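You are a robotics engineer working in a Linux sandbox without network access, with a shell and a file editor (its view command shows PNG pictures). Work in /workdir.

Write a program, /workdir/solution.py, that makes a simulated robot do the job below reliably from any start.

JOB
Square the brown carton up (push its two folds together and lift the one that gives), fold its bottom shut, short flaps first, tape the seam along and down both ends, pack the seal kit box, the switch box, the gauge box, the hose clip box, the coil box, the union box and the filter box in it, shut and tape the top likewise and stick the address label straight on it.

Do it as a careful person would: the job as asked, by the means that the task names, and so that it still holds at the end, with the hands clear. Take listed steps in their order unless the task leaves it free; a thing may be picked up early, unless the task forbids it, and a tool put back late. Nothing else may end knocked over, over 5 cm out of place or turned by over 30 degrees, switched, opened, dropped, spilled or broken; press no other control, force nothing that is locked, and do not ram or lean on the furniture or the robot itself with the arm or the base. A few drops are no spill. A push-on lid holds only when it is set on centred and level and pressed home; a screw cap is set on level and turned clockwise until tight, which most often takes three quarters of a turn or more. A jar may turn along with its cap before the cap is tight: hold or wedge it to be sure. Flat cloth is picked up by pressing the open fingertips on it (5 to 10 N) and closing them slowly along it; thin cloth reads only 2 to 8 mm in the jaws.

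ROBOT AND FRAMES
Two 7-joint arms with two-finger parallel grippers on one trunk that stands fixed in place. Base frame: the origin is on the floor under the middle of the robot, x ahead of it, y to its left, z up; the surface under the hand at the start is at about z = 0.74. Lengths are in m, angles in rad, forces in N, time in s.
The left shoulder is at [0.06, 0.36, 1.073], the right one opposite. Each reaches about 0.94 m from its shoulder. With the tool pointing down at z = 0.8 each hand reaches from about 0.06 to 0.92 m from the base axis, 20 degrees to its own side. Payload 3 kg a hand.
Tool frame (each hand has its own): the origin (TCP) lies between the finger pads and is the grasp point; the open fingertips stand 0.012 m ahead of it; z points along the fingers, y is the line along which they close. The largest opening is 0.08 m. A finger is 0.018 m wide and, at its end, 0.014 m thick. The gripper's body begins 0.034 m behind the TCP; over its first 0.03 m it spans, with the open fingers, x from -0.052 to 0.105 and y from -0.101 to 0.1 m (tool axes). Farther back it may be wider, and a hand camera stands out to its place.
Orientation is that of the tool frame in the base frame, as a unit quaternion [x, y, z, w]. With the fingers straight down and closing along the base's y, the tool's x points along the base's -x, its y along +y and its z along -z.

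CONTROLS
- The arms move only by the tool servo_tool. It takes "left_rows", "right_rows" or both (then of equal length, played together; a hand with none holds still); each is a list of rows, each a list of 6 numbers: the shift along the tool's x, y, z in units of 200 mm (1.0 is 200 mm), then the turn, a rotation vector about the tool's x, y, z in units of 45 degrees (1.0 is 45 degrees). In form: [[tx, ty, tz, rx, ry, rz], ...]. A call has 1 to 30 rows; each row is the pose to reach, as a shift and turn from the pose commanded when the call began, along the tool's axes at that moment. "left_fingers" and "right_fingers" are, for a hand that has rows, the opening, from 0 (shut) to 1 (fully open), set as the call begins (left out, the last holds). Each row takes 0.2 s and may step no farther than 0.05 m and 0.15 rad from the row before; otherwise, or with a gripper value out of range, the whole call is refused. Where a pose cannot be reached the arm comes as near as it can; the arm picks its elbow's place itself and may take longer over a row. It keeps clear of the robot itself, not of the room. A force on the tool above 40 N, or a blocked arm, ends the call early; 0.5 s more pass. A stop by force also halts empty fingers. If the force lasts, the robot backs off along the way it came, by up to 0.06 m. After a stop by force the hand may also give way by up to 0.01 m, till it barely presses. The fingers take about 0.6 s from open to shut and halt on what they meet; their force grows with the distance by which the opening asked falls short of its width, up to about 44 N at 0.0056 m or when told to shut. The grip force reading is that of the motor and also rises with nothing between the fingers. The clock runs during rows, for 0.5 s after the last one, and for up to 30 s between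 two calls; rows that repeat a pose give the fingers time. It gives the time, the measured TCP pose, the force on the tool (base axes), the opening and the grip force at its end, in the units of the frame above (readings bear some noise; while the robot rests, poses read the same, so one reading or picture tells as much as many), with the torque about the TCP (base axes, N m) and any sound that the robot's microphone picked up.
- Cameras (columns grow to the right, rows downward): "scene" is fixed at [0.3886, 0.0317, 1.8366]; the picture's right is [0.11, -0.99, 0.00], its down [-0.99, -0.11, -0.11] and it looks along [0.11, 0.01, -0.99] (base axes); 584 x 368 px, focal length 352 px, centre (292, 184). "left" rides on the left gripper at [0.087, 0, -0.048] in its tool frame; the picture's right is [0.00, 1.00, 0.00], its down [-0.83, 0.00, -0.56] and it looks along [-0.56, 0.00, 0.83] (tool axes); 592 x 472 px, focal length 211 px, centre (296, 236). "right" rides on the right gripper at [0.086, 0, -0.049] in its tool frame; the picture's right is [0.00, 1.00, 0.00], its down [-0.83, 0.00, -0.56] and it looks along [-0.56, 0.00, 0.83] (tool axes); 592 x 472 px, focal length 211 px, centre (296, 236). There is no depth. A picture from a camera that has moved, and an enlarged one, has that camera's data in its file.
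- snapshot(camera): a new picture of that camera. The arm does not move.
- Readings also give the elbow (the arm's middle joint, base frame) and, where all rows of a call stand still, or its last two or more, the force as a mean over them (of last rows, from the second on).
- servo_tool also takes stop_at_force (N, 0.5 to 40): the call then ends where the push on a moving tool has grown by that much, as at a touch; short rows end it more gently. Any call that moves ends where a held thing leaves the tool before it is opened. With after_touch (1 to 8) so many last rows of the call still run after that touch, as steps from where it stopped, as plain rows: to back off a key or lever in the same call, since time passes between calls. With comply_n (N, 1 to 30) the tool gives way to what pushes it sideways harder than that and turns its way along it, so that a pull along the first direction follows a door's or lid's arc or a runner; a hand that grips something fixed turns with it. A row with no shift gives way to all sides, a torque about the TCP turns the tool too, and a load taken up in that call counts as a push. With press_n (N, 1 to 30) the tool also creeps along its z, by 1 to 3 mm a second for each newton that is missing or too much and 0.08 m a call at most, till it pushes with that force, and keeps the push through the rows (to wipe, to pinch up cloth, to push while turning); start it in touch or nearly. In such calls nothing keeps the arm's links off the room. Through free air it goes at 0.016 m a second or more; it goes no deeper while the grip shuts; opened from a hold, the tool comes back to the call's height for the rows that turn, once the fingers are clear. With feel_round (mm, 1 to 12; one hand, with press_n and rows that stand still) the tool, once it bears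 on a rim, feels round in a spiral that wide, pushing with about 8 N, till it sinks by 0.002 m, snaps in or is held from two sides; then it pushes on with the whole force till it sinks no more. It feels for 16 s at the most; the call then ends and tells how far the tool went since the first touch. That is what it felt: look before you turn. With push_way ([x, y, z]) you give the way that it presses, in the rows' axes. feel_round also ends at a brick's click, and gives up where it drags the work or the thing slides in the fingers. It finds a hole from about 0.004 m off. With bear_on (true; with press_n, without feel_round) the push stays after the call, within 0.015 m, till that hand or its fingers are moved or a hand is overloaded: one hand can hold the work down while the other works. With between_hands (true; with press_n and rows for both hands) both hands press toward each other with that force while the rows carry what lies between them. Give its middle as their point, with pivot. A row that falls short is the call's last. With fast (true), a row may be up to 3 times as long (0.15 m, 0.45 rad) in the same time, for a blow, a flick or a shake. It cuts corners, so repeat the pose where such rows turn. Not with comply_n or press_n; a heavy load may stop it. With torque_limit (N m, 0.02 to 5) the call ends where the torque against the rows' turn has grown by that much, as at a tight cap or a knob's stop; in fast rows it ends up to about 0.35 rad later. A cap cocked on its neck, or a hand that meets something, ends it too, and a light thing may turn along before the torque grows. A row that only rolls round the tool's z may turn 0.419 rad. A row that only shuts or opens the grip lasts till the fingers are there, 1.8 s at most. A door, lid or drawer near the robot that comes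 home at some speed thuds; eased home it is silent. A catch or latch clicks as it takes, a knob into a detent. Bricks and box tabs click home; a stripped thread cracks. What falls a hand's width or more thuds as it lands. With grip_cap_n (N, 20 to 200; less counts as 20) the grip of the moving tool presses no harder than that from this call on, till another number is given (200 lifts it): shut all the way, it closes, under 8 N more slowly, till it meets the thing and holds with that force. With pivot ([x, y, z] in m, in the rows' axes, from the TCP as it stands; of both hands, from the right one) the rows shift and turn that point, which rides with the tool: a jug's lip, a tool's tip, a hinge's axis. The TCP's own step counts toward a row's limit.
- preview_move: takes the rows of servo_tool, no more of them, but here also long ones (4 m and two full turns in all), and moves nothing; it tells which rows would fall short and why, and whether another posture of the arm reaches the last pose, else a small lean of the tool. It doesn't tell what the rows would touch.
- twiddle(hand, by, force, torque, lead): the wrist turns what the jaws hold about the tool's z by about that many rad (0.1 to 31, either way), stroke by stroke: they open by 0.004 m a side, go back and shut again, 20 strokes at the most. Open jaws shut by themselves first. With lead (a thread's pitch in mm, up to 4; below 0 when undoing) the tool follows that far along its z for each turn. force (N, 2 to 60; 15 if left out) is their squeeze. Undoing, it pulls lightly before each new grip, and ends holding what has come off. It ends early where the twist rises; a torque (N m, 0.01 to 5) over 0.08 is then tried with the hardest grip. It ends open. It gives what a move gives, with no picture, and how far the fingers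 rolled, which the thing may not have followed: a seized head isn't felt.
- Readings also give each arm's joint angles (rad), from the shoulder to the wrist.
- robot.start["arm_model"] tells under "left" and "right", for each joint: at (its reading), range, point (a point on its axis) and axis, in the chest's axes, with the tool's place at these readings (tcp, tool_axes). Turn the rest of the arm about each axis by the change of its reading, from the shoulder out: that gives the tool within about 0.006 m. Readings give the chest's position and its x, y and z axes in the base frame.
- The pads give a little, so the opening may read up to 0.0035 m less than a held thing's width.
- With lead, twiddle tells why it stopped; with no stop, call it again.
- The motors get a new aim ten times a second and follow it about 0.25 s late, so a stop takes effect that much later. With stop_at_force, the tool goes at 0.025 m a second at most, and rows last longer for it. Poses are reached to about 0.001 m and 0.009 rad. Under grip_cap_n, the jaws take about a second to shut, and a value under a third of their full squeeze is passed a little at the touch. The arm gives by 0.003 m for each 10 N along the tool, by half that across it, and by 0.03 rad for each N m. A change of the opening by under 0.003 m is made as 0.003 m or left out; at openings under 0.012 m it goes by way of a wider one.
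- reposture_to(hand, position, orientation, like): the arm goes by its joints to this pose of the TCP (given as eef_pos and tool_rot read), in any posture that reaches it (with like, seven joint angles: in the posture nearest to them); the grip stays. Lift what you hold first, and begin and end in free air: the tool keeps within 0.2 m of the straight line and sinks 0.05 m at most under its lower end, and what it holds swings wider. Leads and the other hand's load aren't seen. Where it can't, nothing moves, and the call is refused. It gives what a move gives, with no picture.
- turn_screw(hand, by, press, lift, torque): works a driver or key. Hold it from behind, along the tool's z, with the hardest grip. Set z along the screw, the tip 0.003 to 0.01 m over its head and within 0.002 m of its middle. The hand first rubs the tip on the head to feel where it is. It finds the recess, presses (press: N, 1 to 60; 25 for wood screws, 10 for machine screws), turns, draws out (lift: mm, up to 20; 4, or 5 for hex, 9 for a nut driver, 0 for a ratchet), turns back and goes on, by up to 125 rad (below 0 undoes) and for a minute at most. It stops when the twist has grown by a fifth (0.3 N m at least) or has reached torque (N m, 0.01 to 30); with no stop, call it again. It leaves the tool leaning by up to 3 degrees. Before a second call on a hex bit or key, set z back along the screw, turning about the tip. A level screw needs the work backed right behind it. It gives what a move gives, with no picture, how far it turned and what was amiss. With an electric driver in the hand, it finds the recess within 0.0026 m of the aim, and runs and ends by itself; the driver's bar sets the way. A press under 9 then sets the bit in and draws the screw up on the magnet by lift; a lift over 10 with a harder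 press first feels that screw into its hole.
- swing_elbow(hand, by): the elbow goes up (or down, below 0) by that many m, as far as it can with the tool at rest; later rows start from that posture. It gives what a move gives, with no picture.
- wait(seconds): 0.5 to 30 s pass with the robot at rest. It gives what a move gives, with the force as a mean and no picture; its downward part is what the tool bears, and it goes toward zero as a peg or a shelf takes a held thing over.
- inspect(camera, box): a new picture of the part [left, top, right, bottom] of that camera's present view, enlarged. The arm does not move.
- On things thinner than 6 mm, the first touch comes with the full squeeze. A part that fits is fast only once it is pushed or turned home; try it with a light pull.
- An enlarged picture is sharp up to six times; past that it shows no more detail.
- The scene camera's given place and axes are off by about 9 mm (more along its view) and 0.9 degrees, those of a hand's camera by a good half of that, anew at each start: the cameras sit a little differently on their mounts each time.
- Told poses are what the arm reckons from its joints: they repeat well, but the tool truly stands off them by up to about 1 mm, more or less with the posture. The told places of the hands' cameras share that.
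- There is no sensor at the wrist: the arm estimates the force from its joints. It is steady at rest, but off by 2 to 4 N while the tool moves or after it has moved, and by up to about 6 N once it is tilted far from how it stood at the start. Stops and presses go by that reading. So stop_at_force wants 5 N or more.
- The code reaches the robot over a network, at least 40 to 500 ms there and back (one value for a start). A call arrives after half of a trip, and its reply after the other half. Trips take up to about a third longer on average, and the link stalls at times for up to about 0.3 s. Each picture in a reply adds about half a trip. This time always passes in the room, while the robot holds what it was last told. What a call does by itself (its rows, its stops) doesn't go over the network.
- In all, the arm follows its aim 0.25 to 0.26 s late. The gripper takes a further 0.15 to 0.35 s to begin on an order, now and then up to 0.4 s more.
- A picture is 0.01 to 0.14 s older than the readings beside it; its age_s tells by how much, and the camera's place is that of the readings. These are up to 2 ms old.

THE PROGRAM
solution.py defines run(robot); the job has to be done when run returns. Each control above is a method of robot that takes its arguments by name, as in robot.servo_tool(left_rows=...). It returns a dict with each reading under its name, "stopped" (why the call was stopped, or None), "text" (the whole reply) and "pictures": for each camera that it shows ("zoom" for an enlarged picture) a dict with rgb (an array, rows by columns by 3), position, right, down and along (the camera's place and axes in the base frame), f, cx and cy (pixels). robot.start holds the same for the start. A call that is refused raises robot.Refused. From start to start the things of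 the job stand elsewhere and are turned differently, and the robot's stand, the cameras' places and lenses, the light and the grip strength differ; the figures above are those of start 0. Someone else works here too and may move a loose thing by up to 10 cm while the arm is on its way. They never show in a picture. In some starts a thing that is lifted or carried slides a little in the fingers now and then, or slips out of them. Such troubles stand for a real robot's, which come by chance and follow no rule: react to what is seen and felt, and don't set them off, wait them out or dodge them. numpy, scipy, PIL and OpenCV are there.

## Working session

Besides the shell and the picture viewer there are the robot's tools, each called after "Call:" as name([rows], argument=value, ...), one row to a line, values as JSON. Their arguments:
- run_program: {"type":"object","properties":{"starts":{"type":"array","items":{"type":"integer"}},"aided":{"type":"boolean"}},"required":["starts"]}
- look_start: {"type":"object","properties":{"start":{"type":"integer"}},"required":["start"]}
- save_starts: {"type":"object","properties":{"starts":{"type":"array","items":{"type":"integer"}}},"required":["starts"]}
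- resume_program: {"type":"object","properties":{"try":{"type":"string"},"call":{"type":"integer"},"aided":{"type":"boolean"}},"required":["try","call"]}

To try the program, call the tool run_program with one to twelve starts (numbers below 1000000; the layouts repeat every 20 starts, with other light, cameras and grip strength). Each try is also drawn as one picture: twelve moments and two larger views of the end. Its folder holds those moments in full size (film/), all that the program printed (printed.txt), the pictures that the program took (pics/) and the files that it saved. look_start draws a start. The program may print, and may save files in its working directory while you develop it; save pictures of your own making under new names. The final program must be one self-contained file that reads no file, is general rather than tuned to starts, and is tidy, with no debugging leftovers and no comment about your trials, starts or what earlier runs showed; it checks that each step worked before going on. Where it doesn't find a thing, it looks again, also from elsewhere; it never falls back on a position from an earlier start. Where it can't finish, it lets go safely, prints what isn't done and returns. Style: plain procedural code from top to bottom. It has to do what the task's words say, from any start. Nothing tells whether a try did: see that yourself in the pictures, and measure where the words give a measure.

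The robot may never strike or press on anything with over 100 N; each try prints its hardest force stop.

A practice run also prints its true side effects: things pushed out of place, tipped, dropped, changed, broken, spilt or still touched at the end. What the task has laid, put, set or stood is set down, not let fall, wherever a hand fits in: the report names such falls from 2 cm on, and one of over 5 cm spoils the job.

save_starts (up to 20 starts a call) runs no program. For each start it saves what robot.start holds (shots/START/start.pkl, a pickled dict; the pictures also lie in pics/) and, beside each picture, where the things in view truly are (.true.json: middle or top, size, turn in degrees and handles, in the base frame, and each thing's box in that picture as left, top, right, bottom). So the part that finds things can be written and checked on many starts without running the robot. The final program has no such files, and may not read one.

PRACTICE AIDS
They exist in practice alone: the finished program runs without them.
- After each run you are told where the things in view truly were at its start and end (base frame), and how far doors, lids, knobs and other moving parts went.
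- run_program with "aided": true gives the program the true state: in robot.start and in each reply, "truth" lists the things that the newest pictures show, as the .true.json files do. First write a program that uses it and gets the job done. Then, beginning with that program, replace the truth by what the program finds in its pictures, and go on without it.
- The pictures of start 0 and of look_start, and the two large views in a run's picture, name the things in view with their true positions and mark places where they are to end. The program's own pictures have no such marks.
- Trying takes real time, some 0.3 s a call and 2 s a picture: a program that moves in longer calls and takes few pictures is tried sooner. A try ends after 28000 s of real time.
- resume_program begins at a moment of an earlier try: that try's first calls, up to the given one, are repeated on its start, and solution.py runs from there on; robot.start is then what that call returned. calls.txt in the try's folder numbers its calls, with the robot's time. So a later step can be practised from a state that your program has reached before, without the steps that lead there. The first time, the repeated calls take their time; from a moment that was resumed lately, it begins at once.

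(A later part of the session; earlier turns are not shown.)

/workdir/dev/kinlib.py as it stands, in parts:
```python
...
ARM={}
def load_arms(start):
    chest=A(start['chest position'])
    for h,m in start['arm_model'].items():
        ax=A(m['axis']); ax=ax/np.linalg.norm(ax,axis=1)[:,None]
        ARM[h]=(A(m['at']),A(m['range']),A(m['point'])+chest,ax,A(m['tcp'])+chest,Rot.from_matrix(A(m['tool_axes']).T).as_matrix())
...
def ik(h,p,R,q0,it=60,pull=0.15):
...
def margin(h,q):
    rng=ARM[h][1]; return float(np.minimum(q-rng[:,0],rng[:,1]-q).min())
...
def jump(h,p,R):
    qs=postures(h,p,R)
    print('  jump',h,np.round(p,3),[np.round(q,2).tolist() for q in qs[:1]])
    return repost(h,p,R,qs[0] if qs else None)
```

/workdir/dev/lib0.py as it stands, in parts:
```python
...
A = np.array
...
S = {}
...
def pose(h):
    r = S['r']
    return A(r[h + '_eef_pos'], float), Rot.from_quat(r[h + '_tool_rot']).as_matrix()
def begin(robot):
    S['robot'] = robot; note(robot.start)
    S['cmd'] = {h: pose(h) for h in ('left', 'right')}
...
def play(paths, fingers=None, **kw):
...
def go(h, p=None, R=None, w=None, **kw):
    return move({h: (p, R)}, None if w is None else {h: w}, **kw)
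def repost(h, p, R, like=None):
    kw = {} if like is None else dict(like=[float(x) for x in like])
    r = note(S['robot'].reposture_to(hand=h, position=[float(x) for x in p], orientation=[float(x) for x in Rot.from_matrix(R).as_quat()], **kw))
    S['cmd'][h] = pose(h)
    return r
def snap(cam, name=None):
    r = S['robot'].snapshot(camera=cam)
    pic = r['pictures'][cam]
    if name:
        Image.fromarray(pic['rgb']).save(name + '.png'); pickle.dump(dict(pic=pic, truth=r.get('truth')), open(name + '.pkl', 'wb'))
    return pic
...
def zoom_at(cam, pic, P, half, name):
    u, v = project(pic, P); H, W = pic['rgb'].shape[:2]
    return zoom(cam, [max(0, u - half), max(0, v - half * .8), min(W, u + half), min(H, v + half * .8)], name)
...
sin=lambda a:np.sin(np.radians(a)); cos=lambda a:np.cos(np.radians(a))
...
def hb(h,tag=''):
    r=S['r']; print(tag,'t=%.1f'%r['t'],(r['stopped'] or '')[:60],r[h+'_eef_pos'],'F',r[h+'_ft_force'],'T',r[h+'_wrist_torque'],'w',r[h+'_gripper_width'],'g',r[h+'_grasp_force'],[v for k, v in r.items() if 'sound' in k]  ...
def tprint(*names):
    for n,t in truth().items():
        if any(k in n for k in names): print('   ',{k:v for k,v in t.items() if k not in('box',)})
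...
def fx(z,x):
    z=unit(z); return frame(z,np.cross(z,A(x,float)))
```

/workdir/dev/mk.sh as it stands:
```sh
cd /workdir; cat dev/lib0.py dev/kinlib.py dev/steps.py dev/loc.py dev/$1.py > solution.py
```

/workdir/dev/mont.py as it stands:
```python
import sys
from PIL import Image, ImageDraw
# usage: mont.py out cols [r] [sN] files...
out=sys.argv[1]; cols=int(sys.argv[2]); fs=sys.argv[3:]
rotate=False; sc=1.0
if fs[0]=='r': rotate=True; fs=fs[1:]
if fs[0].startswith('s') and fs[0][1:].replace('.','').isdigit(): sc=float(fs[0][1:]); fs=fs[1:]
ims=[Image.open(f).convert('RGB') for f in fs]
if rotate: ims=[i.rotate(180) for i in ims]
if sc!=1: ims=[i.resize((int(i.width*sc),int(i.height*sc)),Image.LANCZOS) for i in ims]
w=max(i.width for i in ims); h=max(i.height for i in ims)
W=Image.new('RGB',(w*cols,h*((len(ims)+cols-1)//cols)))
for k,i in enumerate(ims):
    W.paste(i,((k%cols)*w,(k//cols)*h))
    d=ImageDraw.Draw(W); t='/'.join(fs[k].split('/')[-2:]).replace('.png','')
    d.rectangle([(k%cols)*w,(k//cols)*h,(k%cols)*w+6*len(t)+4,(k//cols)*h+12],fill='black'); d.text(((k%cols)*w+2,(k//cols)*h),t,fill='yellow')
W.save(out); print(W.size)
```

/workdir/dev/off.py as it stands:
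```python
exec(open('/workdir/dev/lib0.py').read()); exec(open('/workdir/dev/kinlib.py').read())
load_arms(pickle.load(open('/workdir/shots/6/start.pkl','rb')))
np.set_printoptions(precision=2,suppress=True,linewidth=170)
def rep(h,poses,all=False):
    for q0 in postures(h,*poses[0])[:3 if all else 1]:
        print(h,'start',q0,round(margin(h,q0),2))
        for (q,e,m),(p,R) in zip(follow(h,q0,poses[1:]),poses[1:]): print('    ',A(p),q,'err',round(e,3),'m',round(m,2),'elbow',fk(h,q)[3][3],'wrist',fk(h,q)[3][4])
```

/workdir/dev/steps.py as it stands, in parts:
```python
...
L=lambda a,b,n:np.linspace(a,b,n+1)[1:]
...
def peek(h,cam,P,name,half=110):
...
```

View /tmp/m.png

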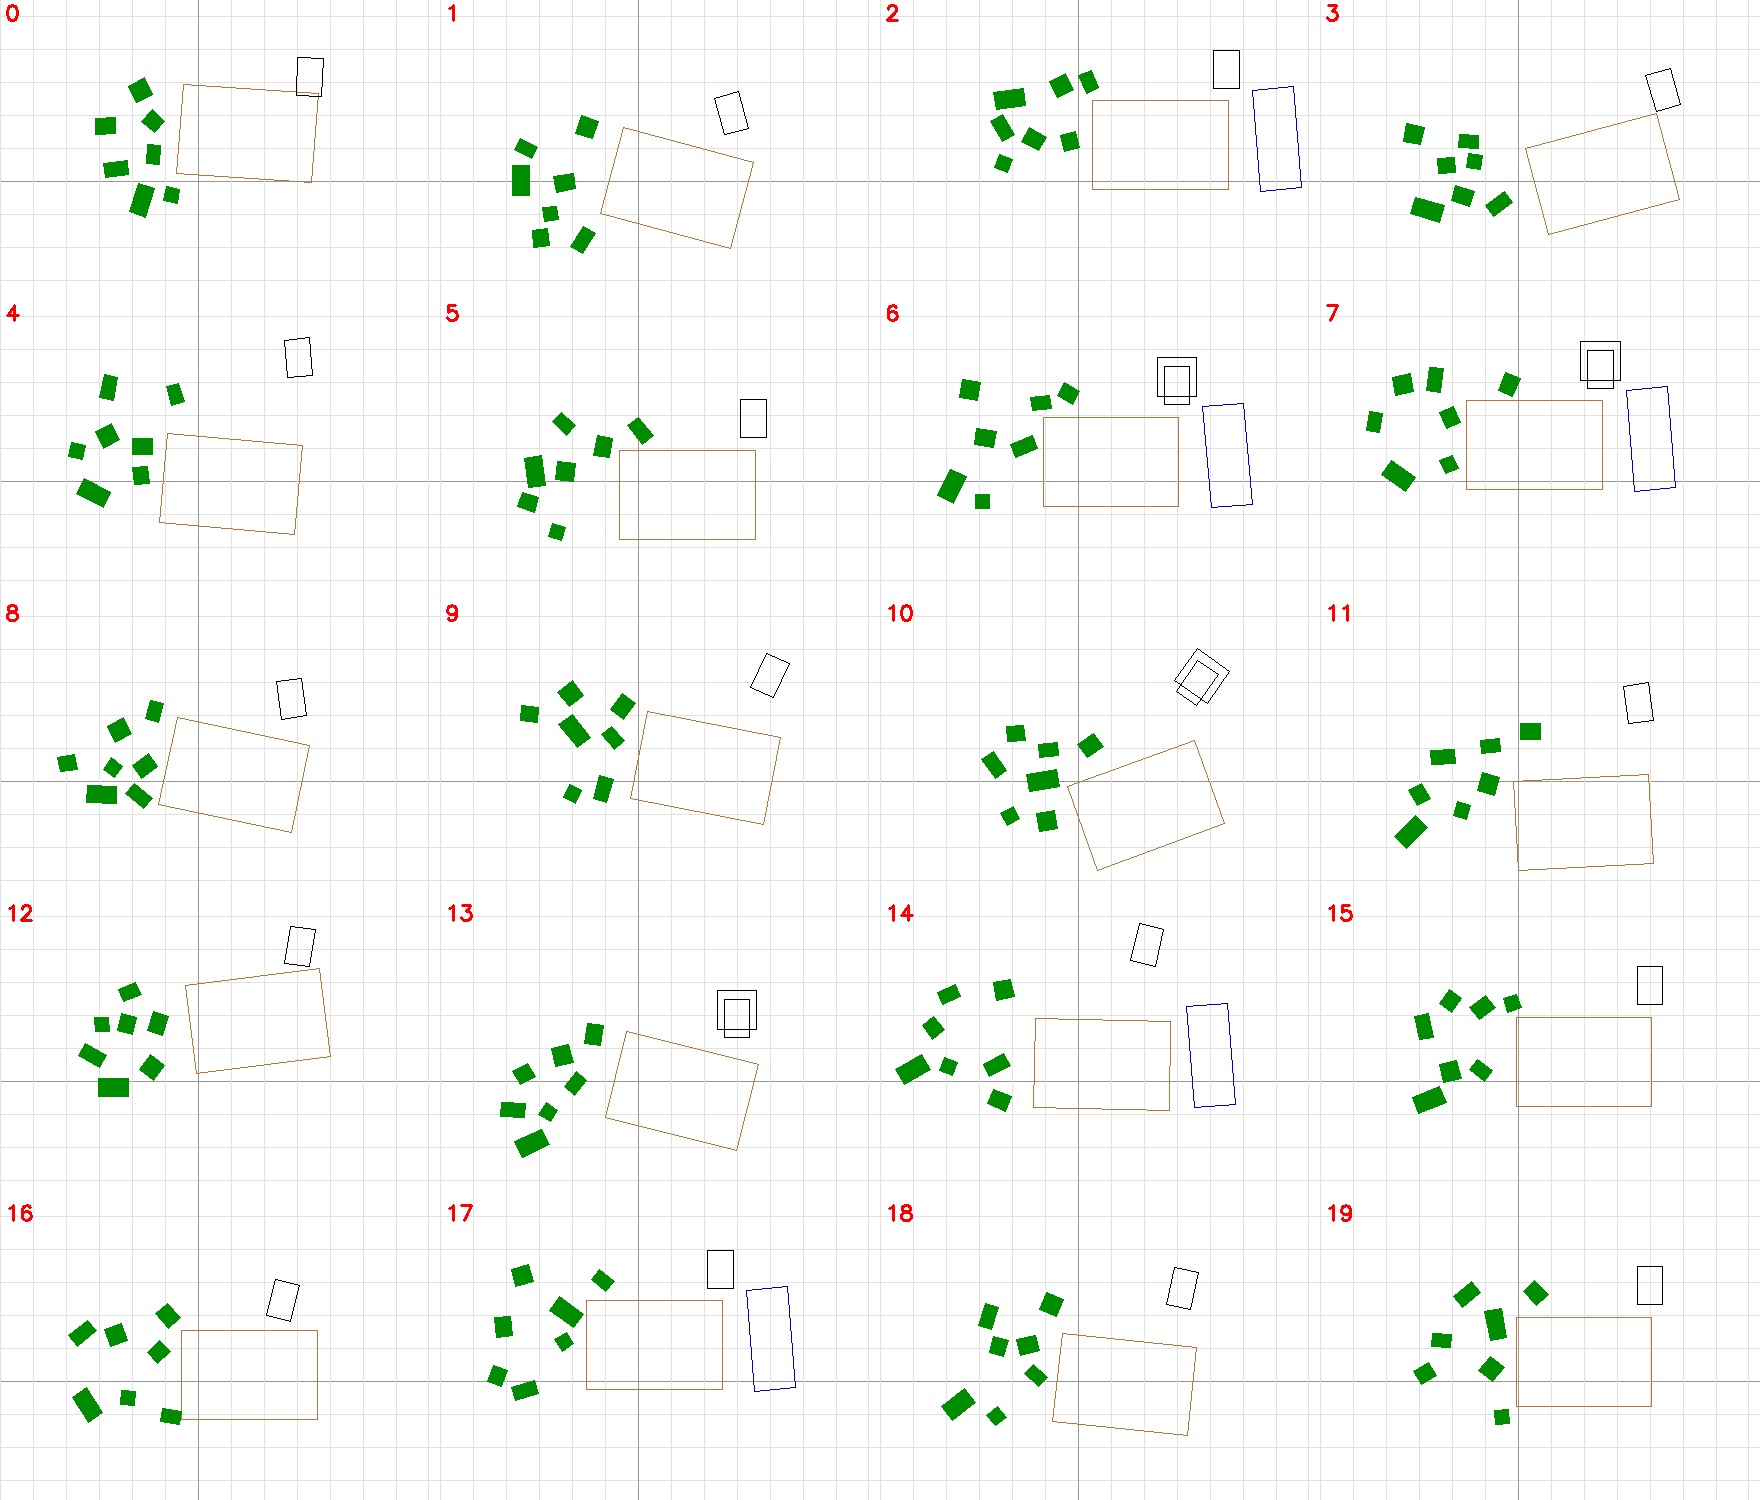

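```bash
cd /workdir; python3 dev/mont.py tmp/m.png 3 r runs/003_start6/leaf.png runs/003_start6/leaf[1-4].png runs/004_start6/leaf.png
```

```text
(1776, 944)
```

View /workdir/tmp/m.png

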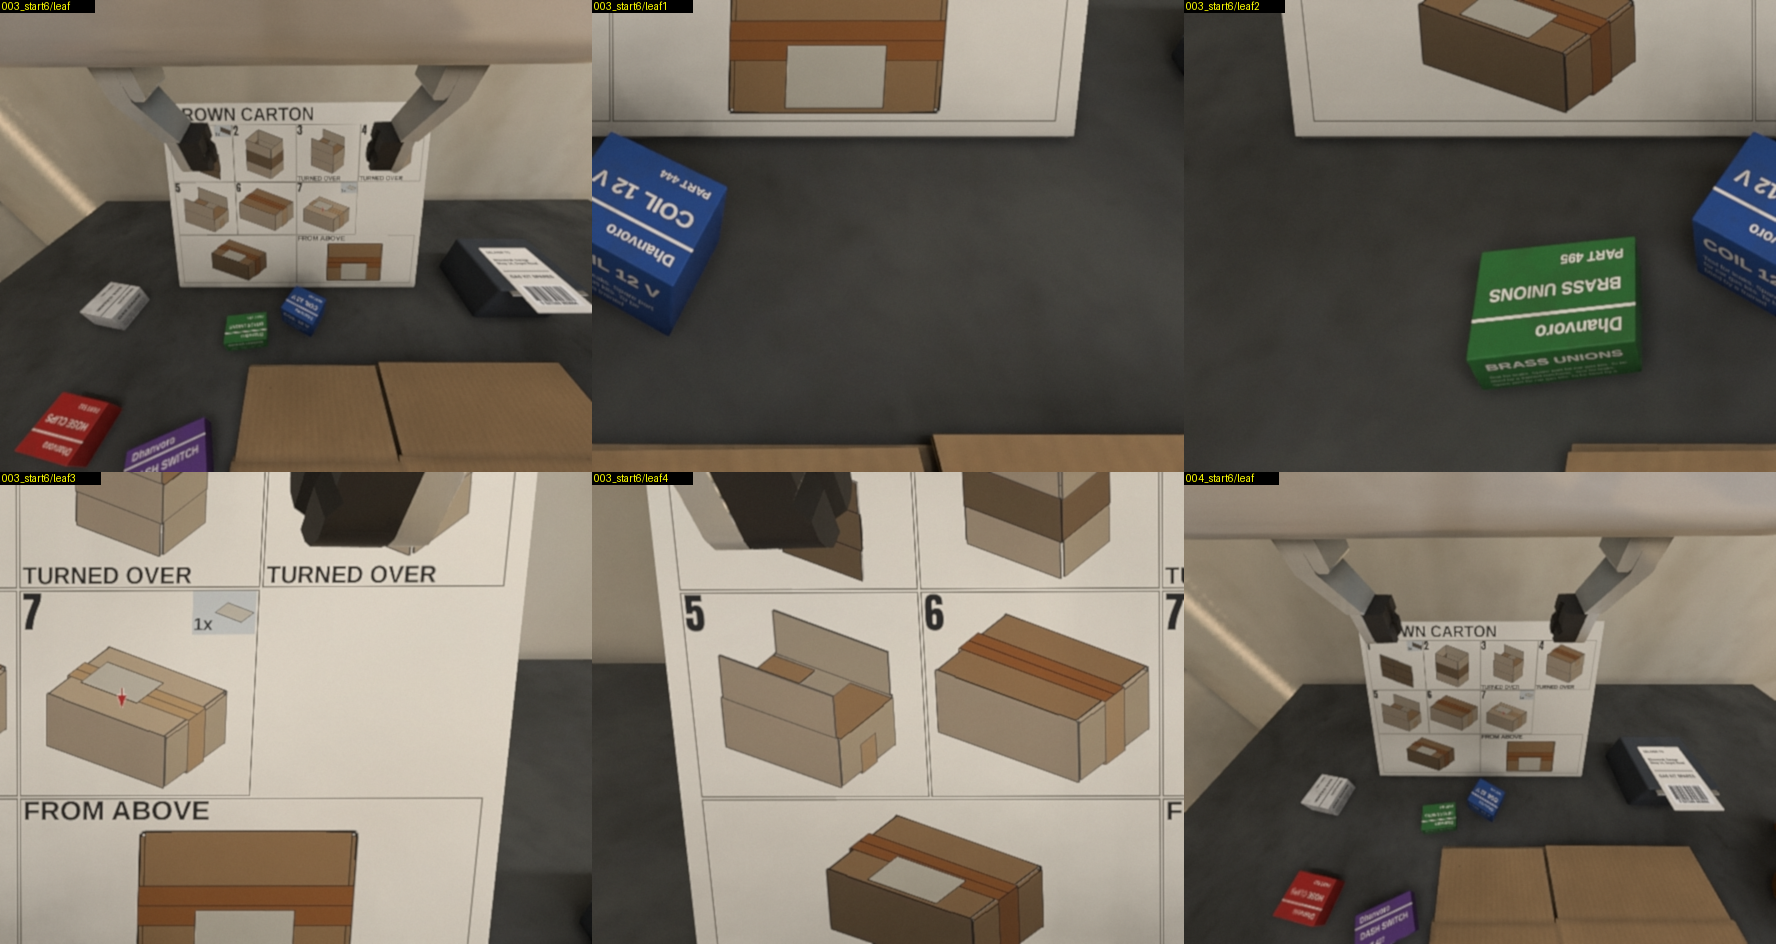

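```bash
cd /workdir; cat > dev/p21.py <<'E'
def run(robot):
    begin(robot); load_arms(robot.start)
    c=A([0.79,-0.30,0.815]); u=A([1.,0,0]); end=c-0.057*u; h='right'
    def P(tip,b):
        R=fx(u*cos(b)-Z*sin(b),np.cross(u,Z)); return A(tip)-0.012*R[:,2],R
    tip=end+0.016*u
    def st(tag):
        hb(h,tag); pic=snap('left'); tprint('address'); zoom_at('left',pic,pose(h)[0]+0.04*u,100,'z_'+tag)
    jump(h,*P(tip-0.05*u+0.12*Z,32))
    peek('left',A([0.70,-0.06,0.92]),A([0.76,-0.30,0.85]),'v0')
    go(h,*P(tip-0.04*u+0.01*Z,32),w=0.05); go(h,*P(tip,32),step=0.008); st('1at')
    go(h,w=0); go(h); st('2shut')
    go(h,*P(tip-0.01*u+0.02*Z,32),step=0.004); st('3lift')
    go(h,*P(tip-0.02*u+0.06*Z,32),step=0.008); st('4lift')
    go(h,*P(tip-0.03*u+0.13*Z,32),step=0.015); st('5lift')
    go(h,*P(tip-0.03*u+0.15*Z,60)); st('6pitch'); snap(h,'z_own')
E
sh dev/mk.sh p21
```

```text
(no output)
```

Call:
run_program(starts=[6], aided=true)

```text
start 6: the program ran to its end; ended at 25 s after 25 calls; force stops 0; side effects: pk label is still touched; picture: runs/058_start6/film.png
truly, at the start (base frame, m): brown carton middle [0.56, -0.015, 0.742], turned -90.0 degrees; seal kit box middle [0.486, 0.382, 0.752], turned 154.0 degrees; brown carton inside top [0.515, -0.015, 0.828], turned -90.0 degrees; switch box middle [0.606, 0.164, 0.754], turned -69.0 degrees; gauge box middle [0.777, 0.327, 0.758], turned 170.0 degrees; hose clip box middle [0.631, 0.281, 0.755], turned 81.0 degrees; coil box middle [0.767, 0.029, 0.76], turned 60.0 degrees; union box middle [0.738, 0.112, 0.753], turned 97.0 degrees; filter box middle [0.439, 0.289, 0.759], turned 90.0 degrees; address label middle [0.79, -0.3, 0.815], turned -90.0 degrees; brown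 carton back top flap middle [0.654, -0.185, 0.752], turned to 0.0 degrees (shut 90.0, open 0.0); brown carton back wall middle [0.56, -0.185, 0.752], turned to 178.0 degrees (shut 90.0, open 0.0); brown carton back bottom flap middle [0.466, -0.185, 0.752], turned to 0.0 degrees (shut 90.0, open 0.0); label feeder middle [0.816, -0.3, 0.777], turned -90.0 degrees; blue tape gun middle [0.579, -0.453, 0.769], turned 5.0 degrees; brown carton front top flap middle [0.654, -0.015, 0.742], turned to 0.0 degrees (shut 90.0, open 0.0)
truly, at the end (base frame, m): seal kit box middle [0.486, 0.382, 0.752], turned 154.0 degrees; switch box middle [0.606, 0.164, 0.754], turned -69.0 degrees; gauge box middle [0.777, 0.327, 0.758], turned 170.0 degrees; hose clip box middle [0.631, 0.281, 0.755], turned 81.0 degrees; coil box middle [0.767, 0.029, 0.76], turned 60.0 degrees; union box middle [0.738, 0.112, 0.753], turned 97.0 degrees; filter box middle [0.439, 0.289, 0.759], turned 90.0 degrees; address label middle [0.742, -0.3, 0.921], turned -90.0 degrees; brown carton back top flap middle [0.654, -0.185, 0.752], turned to 0.0 degrees (shut 90.0, open 0.0); label feeder middle [0.816, -0.3, 0.777], turned -90.0 degrees; brown carton right top flap middle [0.65, -0.22, 0.745], turned to -0.0 degrees (shut 90.0, open 0.0); brown carton back wall middle [0.56, -0.185, 0.752], turned to 178.0 degrees (shut 90.0, open 0.0); brown carton front top flap middle [0.654, -0.015, 0.742], turned to 0.0 degrees (shut 90.0, open 0.0); blue tape gun middle [0.579, -0.453, 0.769], turned 5.0 degrees; brown carton left top flap middle [0.65, 0.02, 0.749], turned to 0.0 degrees (shut 90.0, open 0.0); leaflet middle [0.919, 0.04, 0.873], turned -90.0 degrees
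truly, parts that move: brown carton back top flap turns from 90 (shut) to 0 (open) degrees: 0 at the start, 0 to 0 on the way, 0 at the end; brown carton back wall turns from 90 (shut) to 0 (open) degrees: 178 at the start, 178 to 178 on the way, 178 at the end; brown carton back bottom flap turns from 90 (shut) to 0 (open) degrees: 0 at the start, 0 to 0 on the way, 0 at the end; brown carton front top flap turns from 90 (shut) to 0 (open) degrees: 0 at the start, 0 to 0 on the way, 0 at the end; brown carton left top flap turns from 90 (shut) to 0 (open) degrees: 0 at the start, 0 to 0 on the way, 0 at the end; brown carton right top flap turns from 90 (shut) to 0 (open) degrees: -0 at the start, -0 to -0 on the way, -0 at the end
  jump right [ 0.689 -0.3    0.941] [[1.49, 1.21, -1.35, 2.19, 2.51, 0.59, -2.99]]
1at t=12.2  [0.7383, -0.2989, 0.8209] F [1.1, 5.1, 3.1] T [-0.34, 0.39, -0.6] w 0.0501 g 0.1 
    {'name': 'address label', 'centre': [0.79, -0.3, 0.815], 'size': [0.076, 0.114, 0.0], 'yaw': -90.0, 'tilt': 0, 'foot_top_z': [0.814, 0.816]}
2shut t=14.9  [0.7409, -0.2995, 0.8308] F [3.6, 6.7, 20.6] T [-0.55, -0.65, -0.73] w 0.0006 g 44.7 
    {'name': 'address label', 'centre': [0.786, -0.3, 0.836], 'size': [0.076, 0.114, 0.0], 'yaw': -90.0, 'tilt': 35, 'foot_top_z': [0.815, 0.856]}
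3lift t=17.3  [0.7293, -0.2997, 0.8416] F [1.7, 4.0, 0.4] T [-0.3, 0.24, -0.47] w 0.0003 g 43.1 
    {'name': 'address label', 'centre': [0.779, -0.3, 0.829], 'size': [0.076, 0.114, 0.0], 'yaw': -90.0, 'tilt': 12, 'foot_top_z': [0.815, 0.844]}
4lift t=19.6  [0.7188, -0.2994, 0.8808] F [-0.5, 5.8, 0.8] T [-0.36, 0.22, -0.61] w 0.0003 g 42.9 
    {'name': 'address label', 'centre': [0.761, -0.3, 0.849], 'size': [0.076, 0.114, 0.0], 'yaw': -90.0, 'tilt': 39, 'foot_top_z': [0.815, 0.883]}
5lift t=21.8  [0.7081, -0.3, 0.9516] F [0.4, 4.4, 2.4] T [-0.21, 0.37, -0.48] w 0.0003 g 43.0 
    {'name': 'address label', 'centre': [0.748, -0.3, 0.917], 'size': [0.076, 0.114, 0.0], 'yaw': -90.0, 'tilt': 44, 'foot_top_z': [0.879, 0.954]}
  off right  [-0.0023 -0.0004 -0.0117] 0.251 [1.122, 0.616, -0.958, 2.044, 1.81, 0.187, -2.854]
6pitch t=24.0  [0.7107, -0.3004, 0.9637] F [1.1, 3.3, 3.2] T [-0.26, 0.42, -0.29] w 0.0003 g 43.4 
    {'name': 'address label', 'centre': [0.742, -0.3, 0.921], 'size': [0.076, 0.114, 0.0], 'yaw': -90.0, 'tilt': 56, 'foot_top_z': [0.875, 0.967]}
```

```bash
cd /workdir; python3 dev/mont.py tmp/m.png 3 r runs/058_start6/z_[1-6]*.png
```

```text
(1776, 944)
```

View /workdir/tmp/m.png

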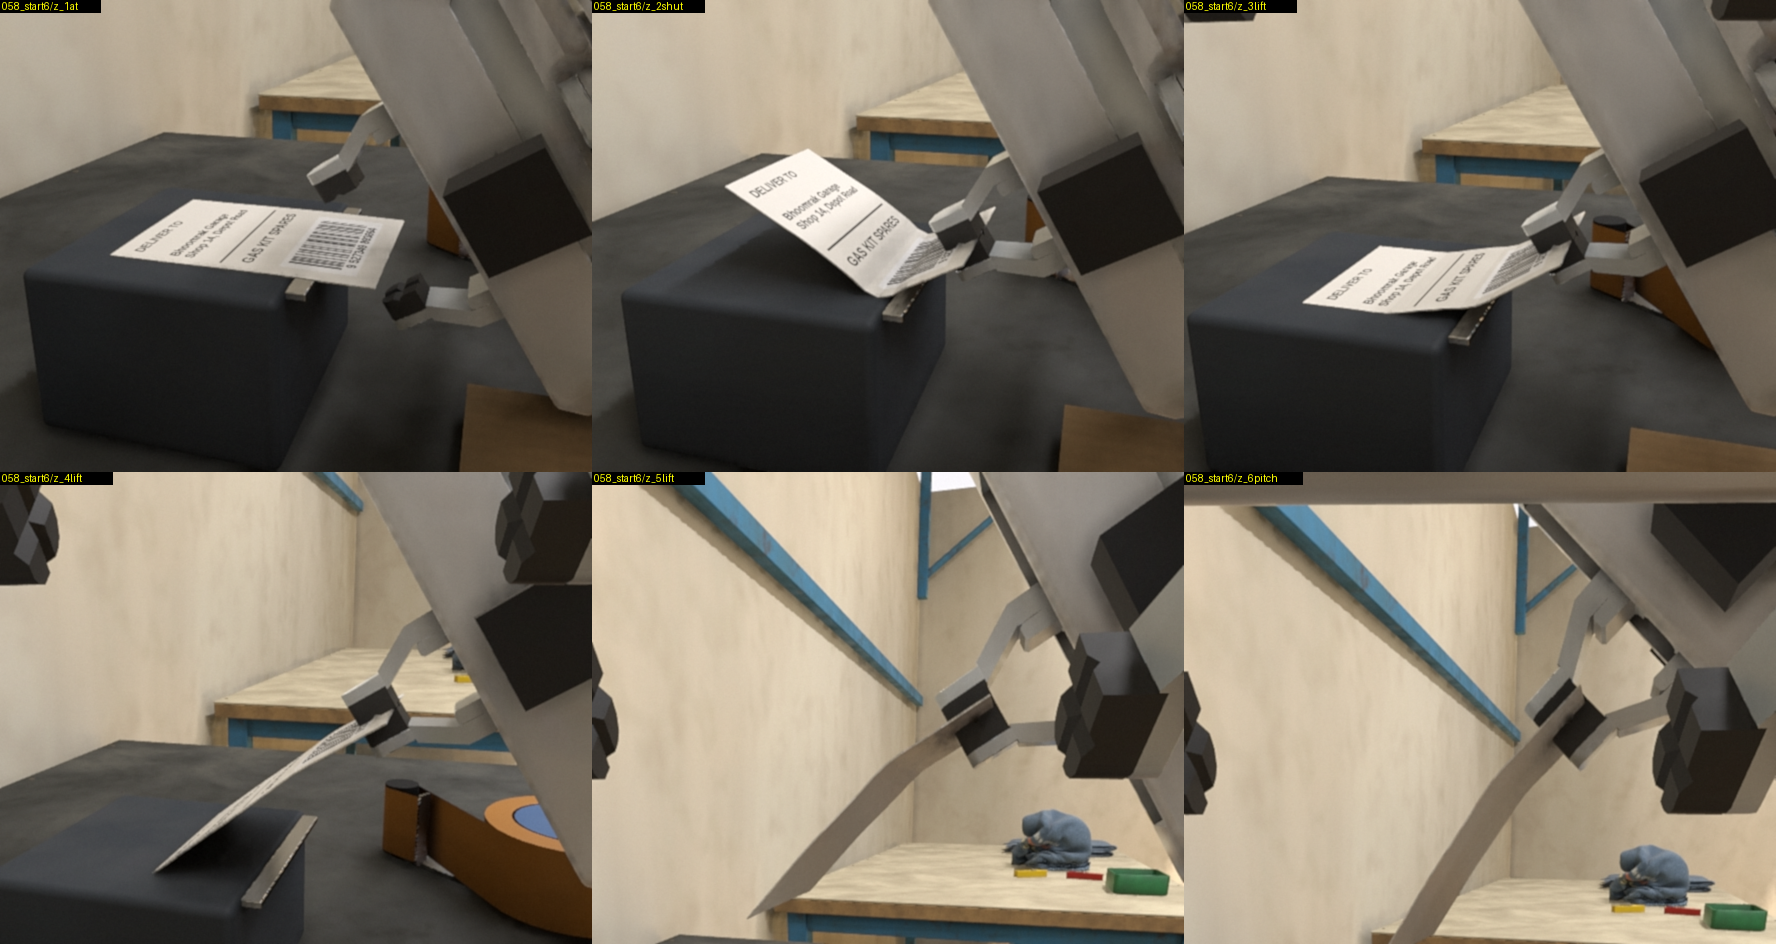

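```bash
cd /workdir
cat > tmp/k1.py <<'E'
exec(open('/workdir/dev/off.py').read())
Z=A([0,0,1.])
print(ARM['right'][1].T, ARM['left'][1].T); print(ARM['right'][2],ARM['right'][3],ARM['right'][0],ARM['right'][4])
def posts(h,p,R):
    out=[]
    for q5 in (0,1.5,-1.5,2.5,-2.5):
      for q3 in (0,):
        for q7 in (-2.8,-0.8,1.2):
            q,e=ik(h,A(p),R,[0.3,0.3,q3,2,q5,1.0,q7])
            if e<0.002 and not any(np.abs(q-o).max()<0.3 for o in out): out.append(q)
    return sorted(out,key=lambda q:-margin(h,q))
for lx,ly,hd in[(0.69,-0.35,0),(0.707,-0.284,15),(0.914,-0.21,-13),(0.798,-0.362,-35),(0.84,-0.45,0)]:
    u=A([cos(hd),sin(hd),0])
    for b in (35,50,60):
      for sg in (1,-1):
        R=fx(u*cos(b)-Z*sin(b),sg*np.cross(u,Z)); p=A([lx,ly,0.835])-0.045*u
        ps=posts('right',p,R)
        print(lx,ly,hd,b,sg,[(q.round(1).tolist(),round(margin('right',q),2)) for q in ps[:2]])
E
python3 tmp/k1.py
```

```text
[[-2.86 -1.73 -2.86  0.1  -2.86 -0.58 -3.65]
 [ 2.86  1.73  2.86  3.04  2.86  3.12  2.08]] [[-2.86 -1.73 -2.86  0.1  -2.86 -0.58 -3.65]
 [ 2.86  1.73  2.86  3.04  2.86  3.12  2.08]]
[[ 0.06 -0.36  1.07]
 [ 0.06 -0.36  1.07]
 [ 0.08 -0.36  1.39]
 [ 0.16 -0.34  1.38]
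 [ 0.53 -0.24  1.29]
 [ 0.53 -0.24  1.29]
 [ 0.61 -0.22  1.18]] [[ 0.    0.    1.  ]
 [-0.17  0.99  0.  ]
 [ 0.06  0.01  1.  ]
 [-0.25  0.97  0.01]
 [ 0.87  0.23 -0.44]
 [-0.26  0.97 -0.  ]
 [-0.   -0.   -1.  ]] [ 0.17  0.07  0.09  1.96 -0.01  1.11  0.26] [ 0.61 -0.22  1.08]
0.69 -0.35 0 35 1 [([1.4, 1.4, -1.2, 2.3, 2.8, 0.7, -3.1], 0.11), ([-1.1, 0.8, 1.0, 2.2, -2.8, 0.6, 0.6], 0.04)]
0.69 -0.35 0 35 -1 [([1.1, 0.9, -1.0, 2.2, 2.8, 0.6, -0.6], 0.02)]
0.69 -0.35 0 50 1 [([1.2, 1.0, -1.1, 2.2, 2.3, 0.5, -3.1], 0.57), ([-0.8, 0.6, 0.7, 2.1, -2.4, 0.3, 0.4], 0.48)]
0.69 -0.35 0 50 -1 [([0.9, 0.7, -0.7, 2.1, 2.4, 0.2, -0.4], 0.47), ([-0.7, 0.6, 0.6, 2.1, -2.4, 0.2, -2.6], 0.41)]
0.69 -0.35 0 60 1 [([0.6, 0.6, -0.4, 2.1, 1.8, 0.1, -3.0], 0.61), ([-0.4, 0.5, 0.2, 2.1, -1.8, 0.0, 0.0], 0.58)]
0.69 -0.35 0 60 -1 [([0.4, 0.5, -0.2, 2.1, 1.8, -0.0, 0.0], 0.57), ([-0.0, 0.5, -0.1, 2.0, -2.0, -0.1, -2.8], 0.43)]
0.707 -0.284 15 35 1 [([1.4, 1.3, -1.2, 2.3, 2.7, 0.9, -3.3], 0.16), ([-1.2, 1.2, 1.1, 2.1, -2.8, 0.5, 0.0], 0.1)]
0.707 -0.284 15 35 -1 [([0.5, 0.5, -0.4, 2.2, 2.7, 0.5, -1.1], 0.12), ([-1.1, 1.0, 1.1, 2.1, -2.8, 0.4, -2.8], 0.01)]
0.707 -0.284 15 50 1 [([-0.8, 0.8, 0.8, 2.0, -2.3, 0.2, 0.1], 0.56), ([1.2, 0.9, -1.0, 2.2, 2.2, 0.6, -3.3], 0.39)]
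0.707 -0.284 15 50 -1 [([0.6, 0.6, -0.4, 2.0, 2.3, 0.2, -0.6], 0.58), ([-0.7, 0.7, 0.6, 2.0, -2.4, 0.1, -2.8], 0.43)]
0.707 -0.284 15 60 1 [([0.3, 0.5, -0.1, 2.1, 1.6, 0.0, -3.1], 0.53), ([-0.3, 0.6, 0.2, 2.1, -1.4, -0.1, -0.5], 0.49)]
0.707 -0.284 15 60 -1 [([0.3, 0.5, -0.1, 2.1, 1.6, 0.0, 0.0], 0.62), ([-0.2, 0.5, 0.4, 2.2, 0.8, -0.2, 0.6], 0.4)]
0.914 -0.21 -13 35 1 [([0.2, 1.0, -0.1, 1.3, -1.7, 0.3, 0.4], 0.71), ([0.8, 1.3, -0.8, 1.4, 0.5, -0.1, -1.1], 0.44)]
0.914 -0.21 -13 35 -1 [([0.2, 1.0, -0.1, 1.3, -1.7, 0.3, -2.7], 0.71), ([0.9, 1.4, -0.9, 1.3, 1.1, 0.0, 1.6], 0.32)]
0.914 -0.21 -13 50 1 [([0.2, 1.0, -0.0, 1.3, -0.9, 0.3, -0.3], 0.72), ([0.4, 1.0, -0.3, 1.4, -0.4, 0.2, -0.6], 0.7)]
0.914 -0.21 -13 50 -1 [([0.8, 1.3, -0.8, 1.3, 0.9, 0.3, 1.7], 0.39), ([-0.0, 1.0, 0.3, 1.3, -1.3, 0.4, -3.4], 0.3)]
0.914 -0.21 -13 60 1 [([0.3, 1.0, -0.1, 1.3, -0.4, 0.4, -0.8], 0.71)]
0.914 -0.21 -13 60 -1 [([0.7, 1.2, -0.8, 1.2, 0.8, 0.5, 1.7], 0.34), ([-0.1, 1.1, 0.5, 1.2, -1.2, 0.6, -3.6], 0.03)]
0.798 -0.362 -35 35 1 [([0.2, 0.7, -0.1, 1.8, -1.8, 0.5, 0.8], 1.02), ([1.0, 1.2, -0.9, 1.9, 0.9, -0.1, -1.1], 0.47)]
0.798 -0.362 -35 35 -1 [([0.2, 0.7, -0.1, 1.8, -1.8, 0.5, -2.3], 1.03), ([1.1, 1.4, -1.0, 1.8, 1.3, 0.0, 1.7], 0.36)]
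0.798 -0.362 -35 50 1 [([0.1, 0.7, -0.0, 1.8, -1.4, 0.4, 0.3], 0.96), ([0.7, 0.8, -0.7, 1.9, -0.4, 0.0, -0.2], 0.62)]
0.798 -0.362 -35 50 -1 [([0.0, 0.7, 0.0, 1.8, -1.4, 0.4, -2.8], 0.86), ([1.0, 1.2, -1.0, 1.8, 1.2, 0.2, 1.7], 0.36)]
0.798 -0.362 -35 60 1 [([0.0, 0.7, -0.0, 1.8, -0.9, 0.4, -0.1], 0.93), ([0.4, 0.7, -0.4, 1.9, -0.5, 0.2, -0.4], 0.81)]
0.798 -0.362 -35 60 -1 [([-0.2, 0.7, 0.3, 1.8, -1.2, 0.5, -3.1], 0.53), ([1.0, 1.1, -1.0, 1.8, 1.1, 0.4, 1.7], 0.34)]
0.84 -0.45 0 35 1 [([0.8, 1.2, -1.0, 1.7, 2.5, 0.6, -3.3], 0.34), ([-0.9, 1.1, 0.9, 1.6, -2.6, 0.3, 0.2], 0.27)]
0.84 -0.45 0 35 -1 [([0.3, 0.8, -0.4, 1.6, 2.5, 0.3, -0.7], 0.32), ([-0.9, 1.1, 0.8, 1.6, -2.7, 0.2, -2.8], 0.19)]
0.84 -0.45 0 50 1 [([0.0, 0.8, -0.0, 1.6, 1.5, 0.0, -3.1], 0.58), ([-0.5, 0.9, 0.2, 1.6, -1.4, -0.1, -0.6], 0.51)]
0.84 -0.45 0 50 -1 [([0.1, 0.8, -0.1, 1.6, 1.6, 0.1, 0.1], 0.63), ([-0.3, 0.8, 0.3, 1.7, 0.9, -0.2, 0.5], 0.42)]
0.84 -0.45 0 60 1 [([-0.1, 0.8, -0.0, 1.8, 0.5, 0.1, -2.1], 0.68), ([-0.4, 0.8, 0.2, 1.8, -0.5, 0.1, -1.4], 0.68)]
0.84 -0.45 0 60 -1 [([0.1, 0.8, -0.2, 1.7, 0.9, 0.2, 0.8], 0.76)]
```

```bash
cd /workdir; cat > dev/p21.py <<'E'
def run(robot):
    begin(robot); load_arms(robot.start)
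    c=A([0.79,-0.30,0.815]); u=A([1.,0,0]); end=c-0.057*u; h='right'
    def P(tip,b):
        R=fx(u*cos(b)-Z*sin(b),np.cross(u,Z)); return A(tip)-0.012*R[:,2],R
    def arc(hinge,b,dz=0): return P(hinge+0.022*(-u*cos(b)+Z*sin(b))+Z*dz,b)
    def st(tag):
        hb(h,tag); print('    ',S['r'][h+'_joint angles']); pic=snap('left'); tprint('address'); zoom_at('left',pic,pose(h)[0]+0.04*u,100,'z_'+tag)
    hinge=end+0.038*u
    repost(h,*arc(hinge-0.05*u,38,0.12),[0.1,0.6,0,2,0,-0.2,-0.8])
    peek('left',A([0.66,0.0,0.90]),A([0.66,-0.24,0.8]),'v0')
    go(h,*arc(hinge-0.04*u,38,0.01),w=0.06); go(h,*arc(hinge,38,-0.006),step=0.008); st('1at')
    go(h,*arc(hinge,38,0.001),w=0.03); go(h,w=0); go(h); st('2shut')
    go(h,*arc(hinge-0.01*u,38,0.03),step=0.005); go(h,*arc(hinge-0.03*u,38,0.10),step=0.015)
    H=A([0.53,-0.18,0.7545])
    go(h,*arc(H+0.02*u,38,0.10)); st('3over')
    play({h:[arc(H+u*(0.076-0.076*cos(a)),60-(a)*22/45,0.076*sin(a)+0.002) for a in L(45,20,6)]}); st('4touch')
    play({h:[arc(H+u*(0.076-0.076*cos(a)),60-(a)*22/45,0.076*sin(a)+0.002) for a in L(20,0,6)]}); st('5laid')
    go(h,w=0.03); go(h); st('6open')
    go(h,*arc(H-0.015*u,60,-0.004),step=0.004); st('7back')
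    go(h,*arc(H-0.04*u,60,0.03),step=0.008); st('8away')
    go(h,*arc(H-0.04*u,60,0.1)); st('9away')
E
sh dev/mk.sh p21
```

```text
(no output)
```

Call:
run_program(starts=[6], aided=true)

```text
start 6: the program ran to its end; ended at 39 s after 38 calls; force stops 0; side effects: none; picture: runs/059_start6/film.png
truly, at the start (base frame, m): brown carton middle [0.56, -0.015, 0.742], turned -90.0 degrees; seal kit box middle [0.486, 0.382, 0.752], turned 154.0 degrees; brown carton inside top [0.515, -0.015, 0.828], turned -90.0 degrees; switch box middle [0.606, 0.164, 0.754], turned -69.0 degrees; gauge box middle [0.777, 0.327, 0.758], turned 170.0 degrees; hose clip box middle [0.631, 0.281, 0.755], turned 81.0 degrees; coil box middle [0.767, 0.029, 0.76], turned 60.0 degrees; union box middle [0.738, 0.112, 0.753], turned 97.0 degrees; filter box middle [0.439, 0.289, 0.759], turned 90.0 degrees; address label middle [0.79, -0.3, 0.815], turned -90.0 degrees; brown carton back top flap middle [0.654, -0.185, 0.752], turned to 0.0 degrees (shut 90.0, open 0.0); brown carton back wall middle [0.56, -0.185, 0.752], turned to 178.0 degrees (shut 90.0, open 0.0); brown carton back bottom flap middle [0.466, -0.185, 0.752], turned to 0.0 degrees (shut 90.0, open 0.0); label feeder middle [0.816, -0.3, 0.777], turned -90.0 degrees; blue tape gun middle [0.579, -0.453, 0.769], turned 5.0 degrees; brown carton front top flap middle [0.654, -0.015, 0.742], turned to 0.0 degrees (shut 90.0, open 0.0)
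truly, at the end (base frame, m): brown carton middle [0.56, -0.015, 0.742], turned -90.0 degrees; seal kit box middle [0.486, 0.382, 0.752], turned 154.0 degrees; brown carton inside top [0.515, -0.015, 0.828], turned -90.0 degrees; switch box middle [0.606, 0.164, 0.754], turned -69.0 degrees; gauge box middle [0.777, 0.327, 0.758], turned 170.0 degrees; hose clip box middle [0.631, 0.281, 0.755], turned 81.0 degrees; coil box middle [0.767, 0.029, 0.76], turned 60.0 degrees; union box middle [0.738, 0.112, 0.753], turned 97.0 degrees; filter box middle [0.439, 0.289, 0.759], turned 90.0 degrees; address label middle [0.79, -0.3, 0.815], turned -90.0 degrees; brown carton back bottom flap middle [0.466, -0.185, 0.752], turned to 0.0 degrees (shut 90.0, open 0.0); brown carton back wall middle [0.56, -0.185, 0.752], turned to 178.0 degrees (shut 90.0, open 0.0); brown carton back top flap middle [0.654, -0.185, 0.752], turned to 0.0 degrees (shut 90.0, open 0.0); brown carton front top flap middle [0.654, -0.015, 0.742], turned to 0.0 degrees (shut 90.0, open 0.0); brown carton left top flap middle [0.65, 0.02, 0.749], turned to 0.0 degrees (shut 90.0, open 0.0); brown carton front bottom flap middle [0.466, -0.015, 0.742], turned to 0.0 degrees (shut 90.0, open 0.0)
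truly, parts that move: brown carton back top flap turns from 90 (shut) to 0 (open) degrees: 0 at the start, 0 to 0 on the way, 0 at the end; brown carton back wall turns from 90 (shut) to 0 (open) degrees: 178 at the start, 178 to 178 on the way, 178 at the end; brown carton back bottom flap turns from 90 (shut) to 0 (open) degrees: 0 at the start, 0 to 0 on the way, 0 at the end; brown carton front top flap turns from 90 (shut) to 0 (open) degrees: 0 at the start, 0 to 0 on the way, 0 at the end; brown carton left top flap turns from 90 (shut) to 0 (open) degrees: 0 at the start, 0 to 0 on the way, 0 at the end; brown carton left wall turns from 90 (shut) to 0 (open) degrees: 2 at the start, 2 to 2 on the way, 2 at the end; brown carton front bottom flap turns from 90 (shut) to 0 (open) degrees: 0 at the start, 0 to 0 on the way, 0 at the end
lt': 0, 'foot_top_z': [0.814, 0.816]}
  off right  [-0.0092  0.0008  0.0129] 0.015 [0.375, 0.654, -0.29, 2.192, 0.0, -0.565, -1.349]
  off right  [ 0.1543 -0.0969  0.0496] 0.004 [0.644, 0.494, -0.499, 2.388, 0.021, -0.572, -1.286]
3over t=17.4  [0.6775, -0.2769, 0.925] F [0.1, 4.0, 1.2] T [-0.38, 0.32, -0.49] w 0.0 g 34.8 
     [0.644, 0.494, -0.499, 2.388, 0.021, -0.572, -1.286]
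    {'name': 'address label', 'centre': [0.79, -0.3, 0.815], 'size': [0.076, 0.114, 0.0], 'yaw': -90.0, 'tilt': 0, 'foot_top_z': [0.814, 0.816]}
  off right  [ 0.16   -0.0931  0.1147] 0.213 [0.661, 0.494, -0.503, 2.4, 0.038, -0.579, -1.292]
4touch t=18.7  [0.6728, -0.2731, 0.9233] F [0.0, 2.6, 1.4] T [-0.28, 0.27, -0.4] w 0.0 g 34.7 
     [0.661, 0.494, -0.503, 2.4, 0.038, -0.579, -1.292]
    {'name': 'address label', 'centre': [0.79, -0.3, 0.815], 'size': [0.076, 0.114, 0.0], 'yaw': -90.0, 'tilt': 0, 'foot_top_z': [0.814, 0.816]}
  off right  [ 0.1281 -0.0752  0.1139] 0.329 [0.834, 0.52, -0.628, 2.473, 0.01, -0.572, -1.18]
5laid t=20.3  [0.6411, -0.2552, 0.8998] F [-0.4, 5.3, 3.7] T [-0.46, 0.37, -0.44] w 0.0 g 34.6 
     [0.834, 0.52, -0.628, 2.473, 0.01, -0.572, -1.18]
    {'name': 'address label', 'centre': [0.79, -0.3, 0.815], 'size': [0.076, 0.114, 0.0], 'yaw': -90.0, 'tilt': 0, 'foot_top_z': [0.814, 0.816]}
6open t=22.9  [0.6412, -0.2551, 0.9001] F [-0.4, 5.3, 3.7] T [-0.46, 0.37, -0.44] w 0.03 g 0.0 
     [0.834, 0.518, -0.628, 2.473, 0.01, -0.572, -1.18]
    {'name': 'address label', 'centre': [0.79, -0.3, 0.815], 'size': [0.076, 0.114, 0.0], 'yaw': -90.0, 'tilt': 0, 'foot_top_z': [0.814, 0.816]}
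7back t=34.8  [0.4978, -0.1794, 0.7801] F [0.7, 1.2, 2.4] T [-0.18, 0.26, -0.1] w 0.03 g 0.0 
     [0.998, 0.579, -0.463, 2.649, 0.141, -0.464, -1.052]
    {'name': 'address label', 'centre': [0.79, -0.3, 0.815], 'size': [0.076, 0.114, 0.0], 'yaw': -90.0, 'tilt': 0, 'foot_top_z': [0.814, 0.816]}
8away t=37.2  [0.4721, -0.1796, 0.8147] F [0.8, 3.5, 0.2] T [-0.32, 0.28, -0.26] w 0.03 g 0.0 
     [1.145, 0.442, -0.557, 2.756, 0.23, -0.419, -1.117]
    {'name': 'address label', 'centre': [0.79, -0.3, 0.815], 'size': [0.076, 0.114, 0.0], 'yaw': -90.0, 'tilt': 0, 'foot_top_z': [0.814, 0.816]}
9away t=38.7  [0.4724, -0.1792, 0.8842] F [0.4, 2.4, -0.1] T [-0.36, 0.07, -0.23] w 0.03 g 0.0 
     [1.689, 0.251, -1.04, 2.789, 0.553, -0.211, -1.429]
    {'name': 'address label', 'centre': [0.79, -0.3, 0.815], 'size': [0.076, 0.114, 0.0], 'yaw': -90.0, 'tilt': 0, 'foot_top_z': [0.814, 0.816]}
```

```bash
cd /workdir; python3 dev/mont.py tmp/m.png 3 r runs/059_start6/z_[1-9]*.png
```

```text
(1776, 1416)
```

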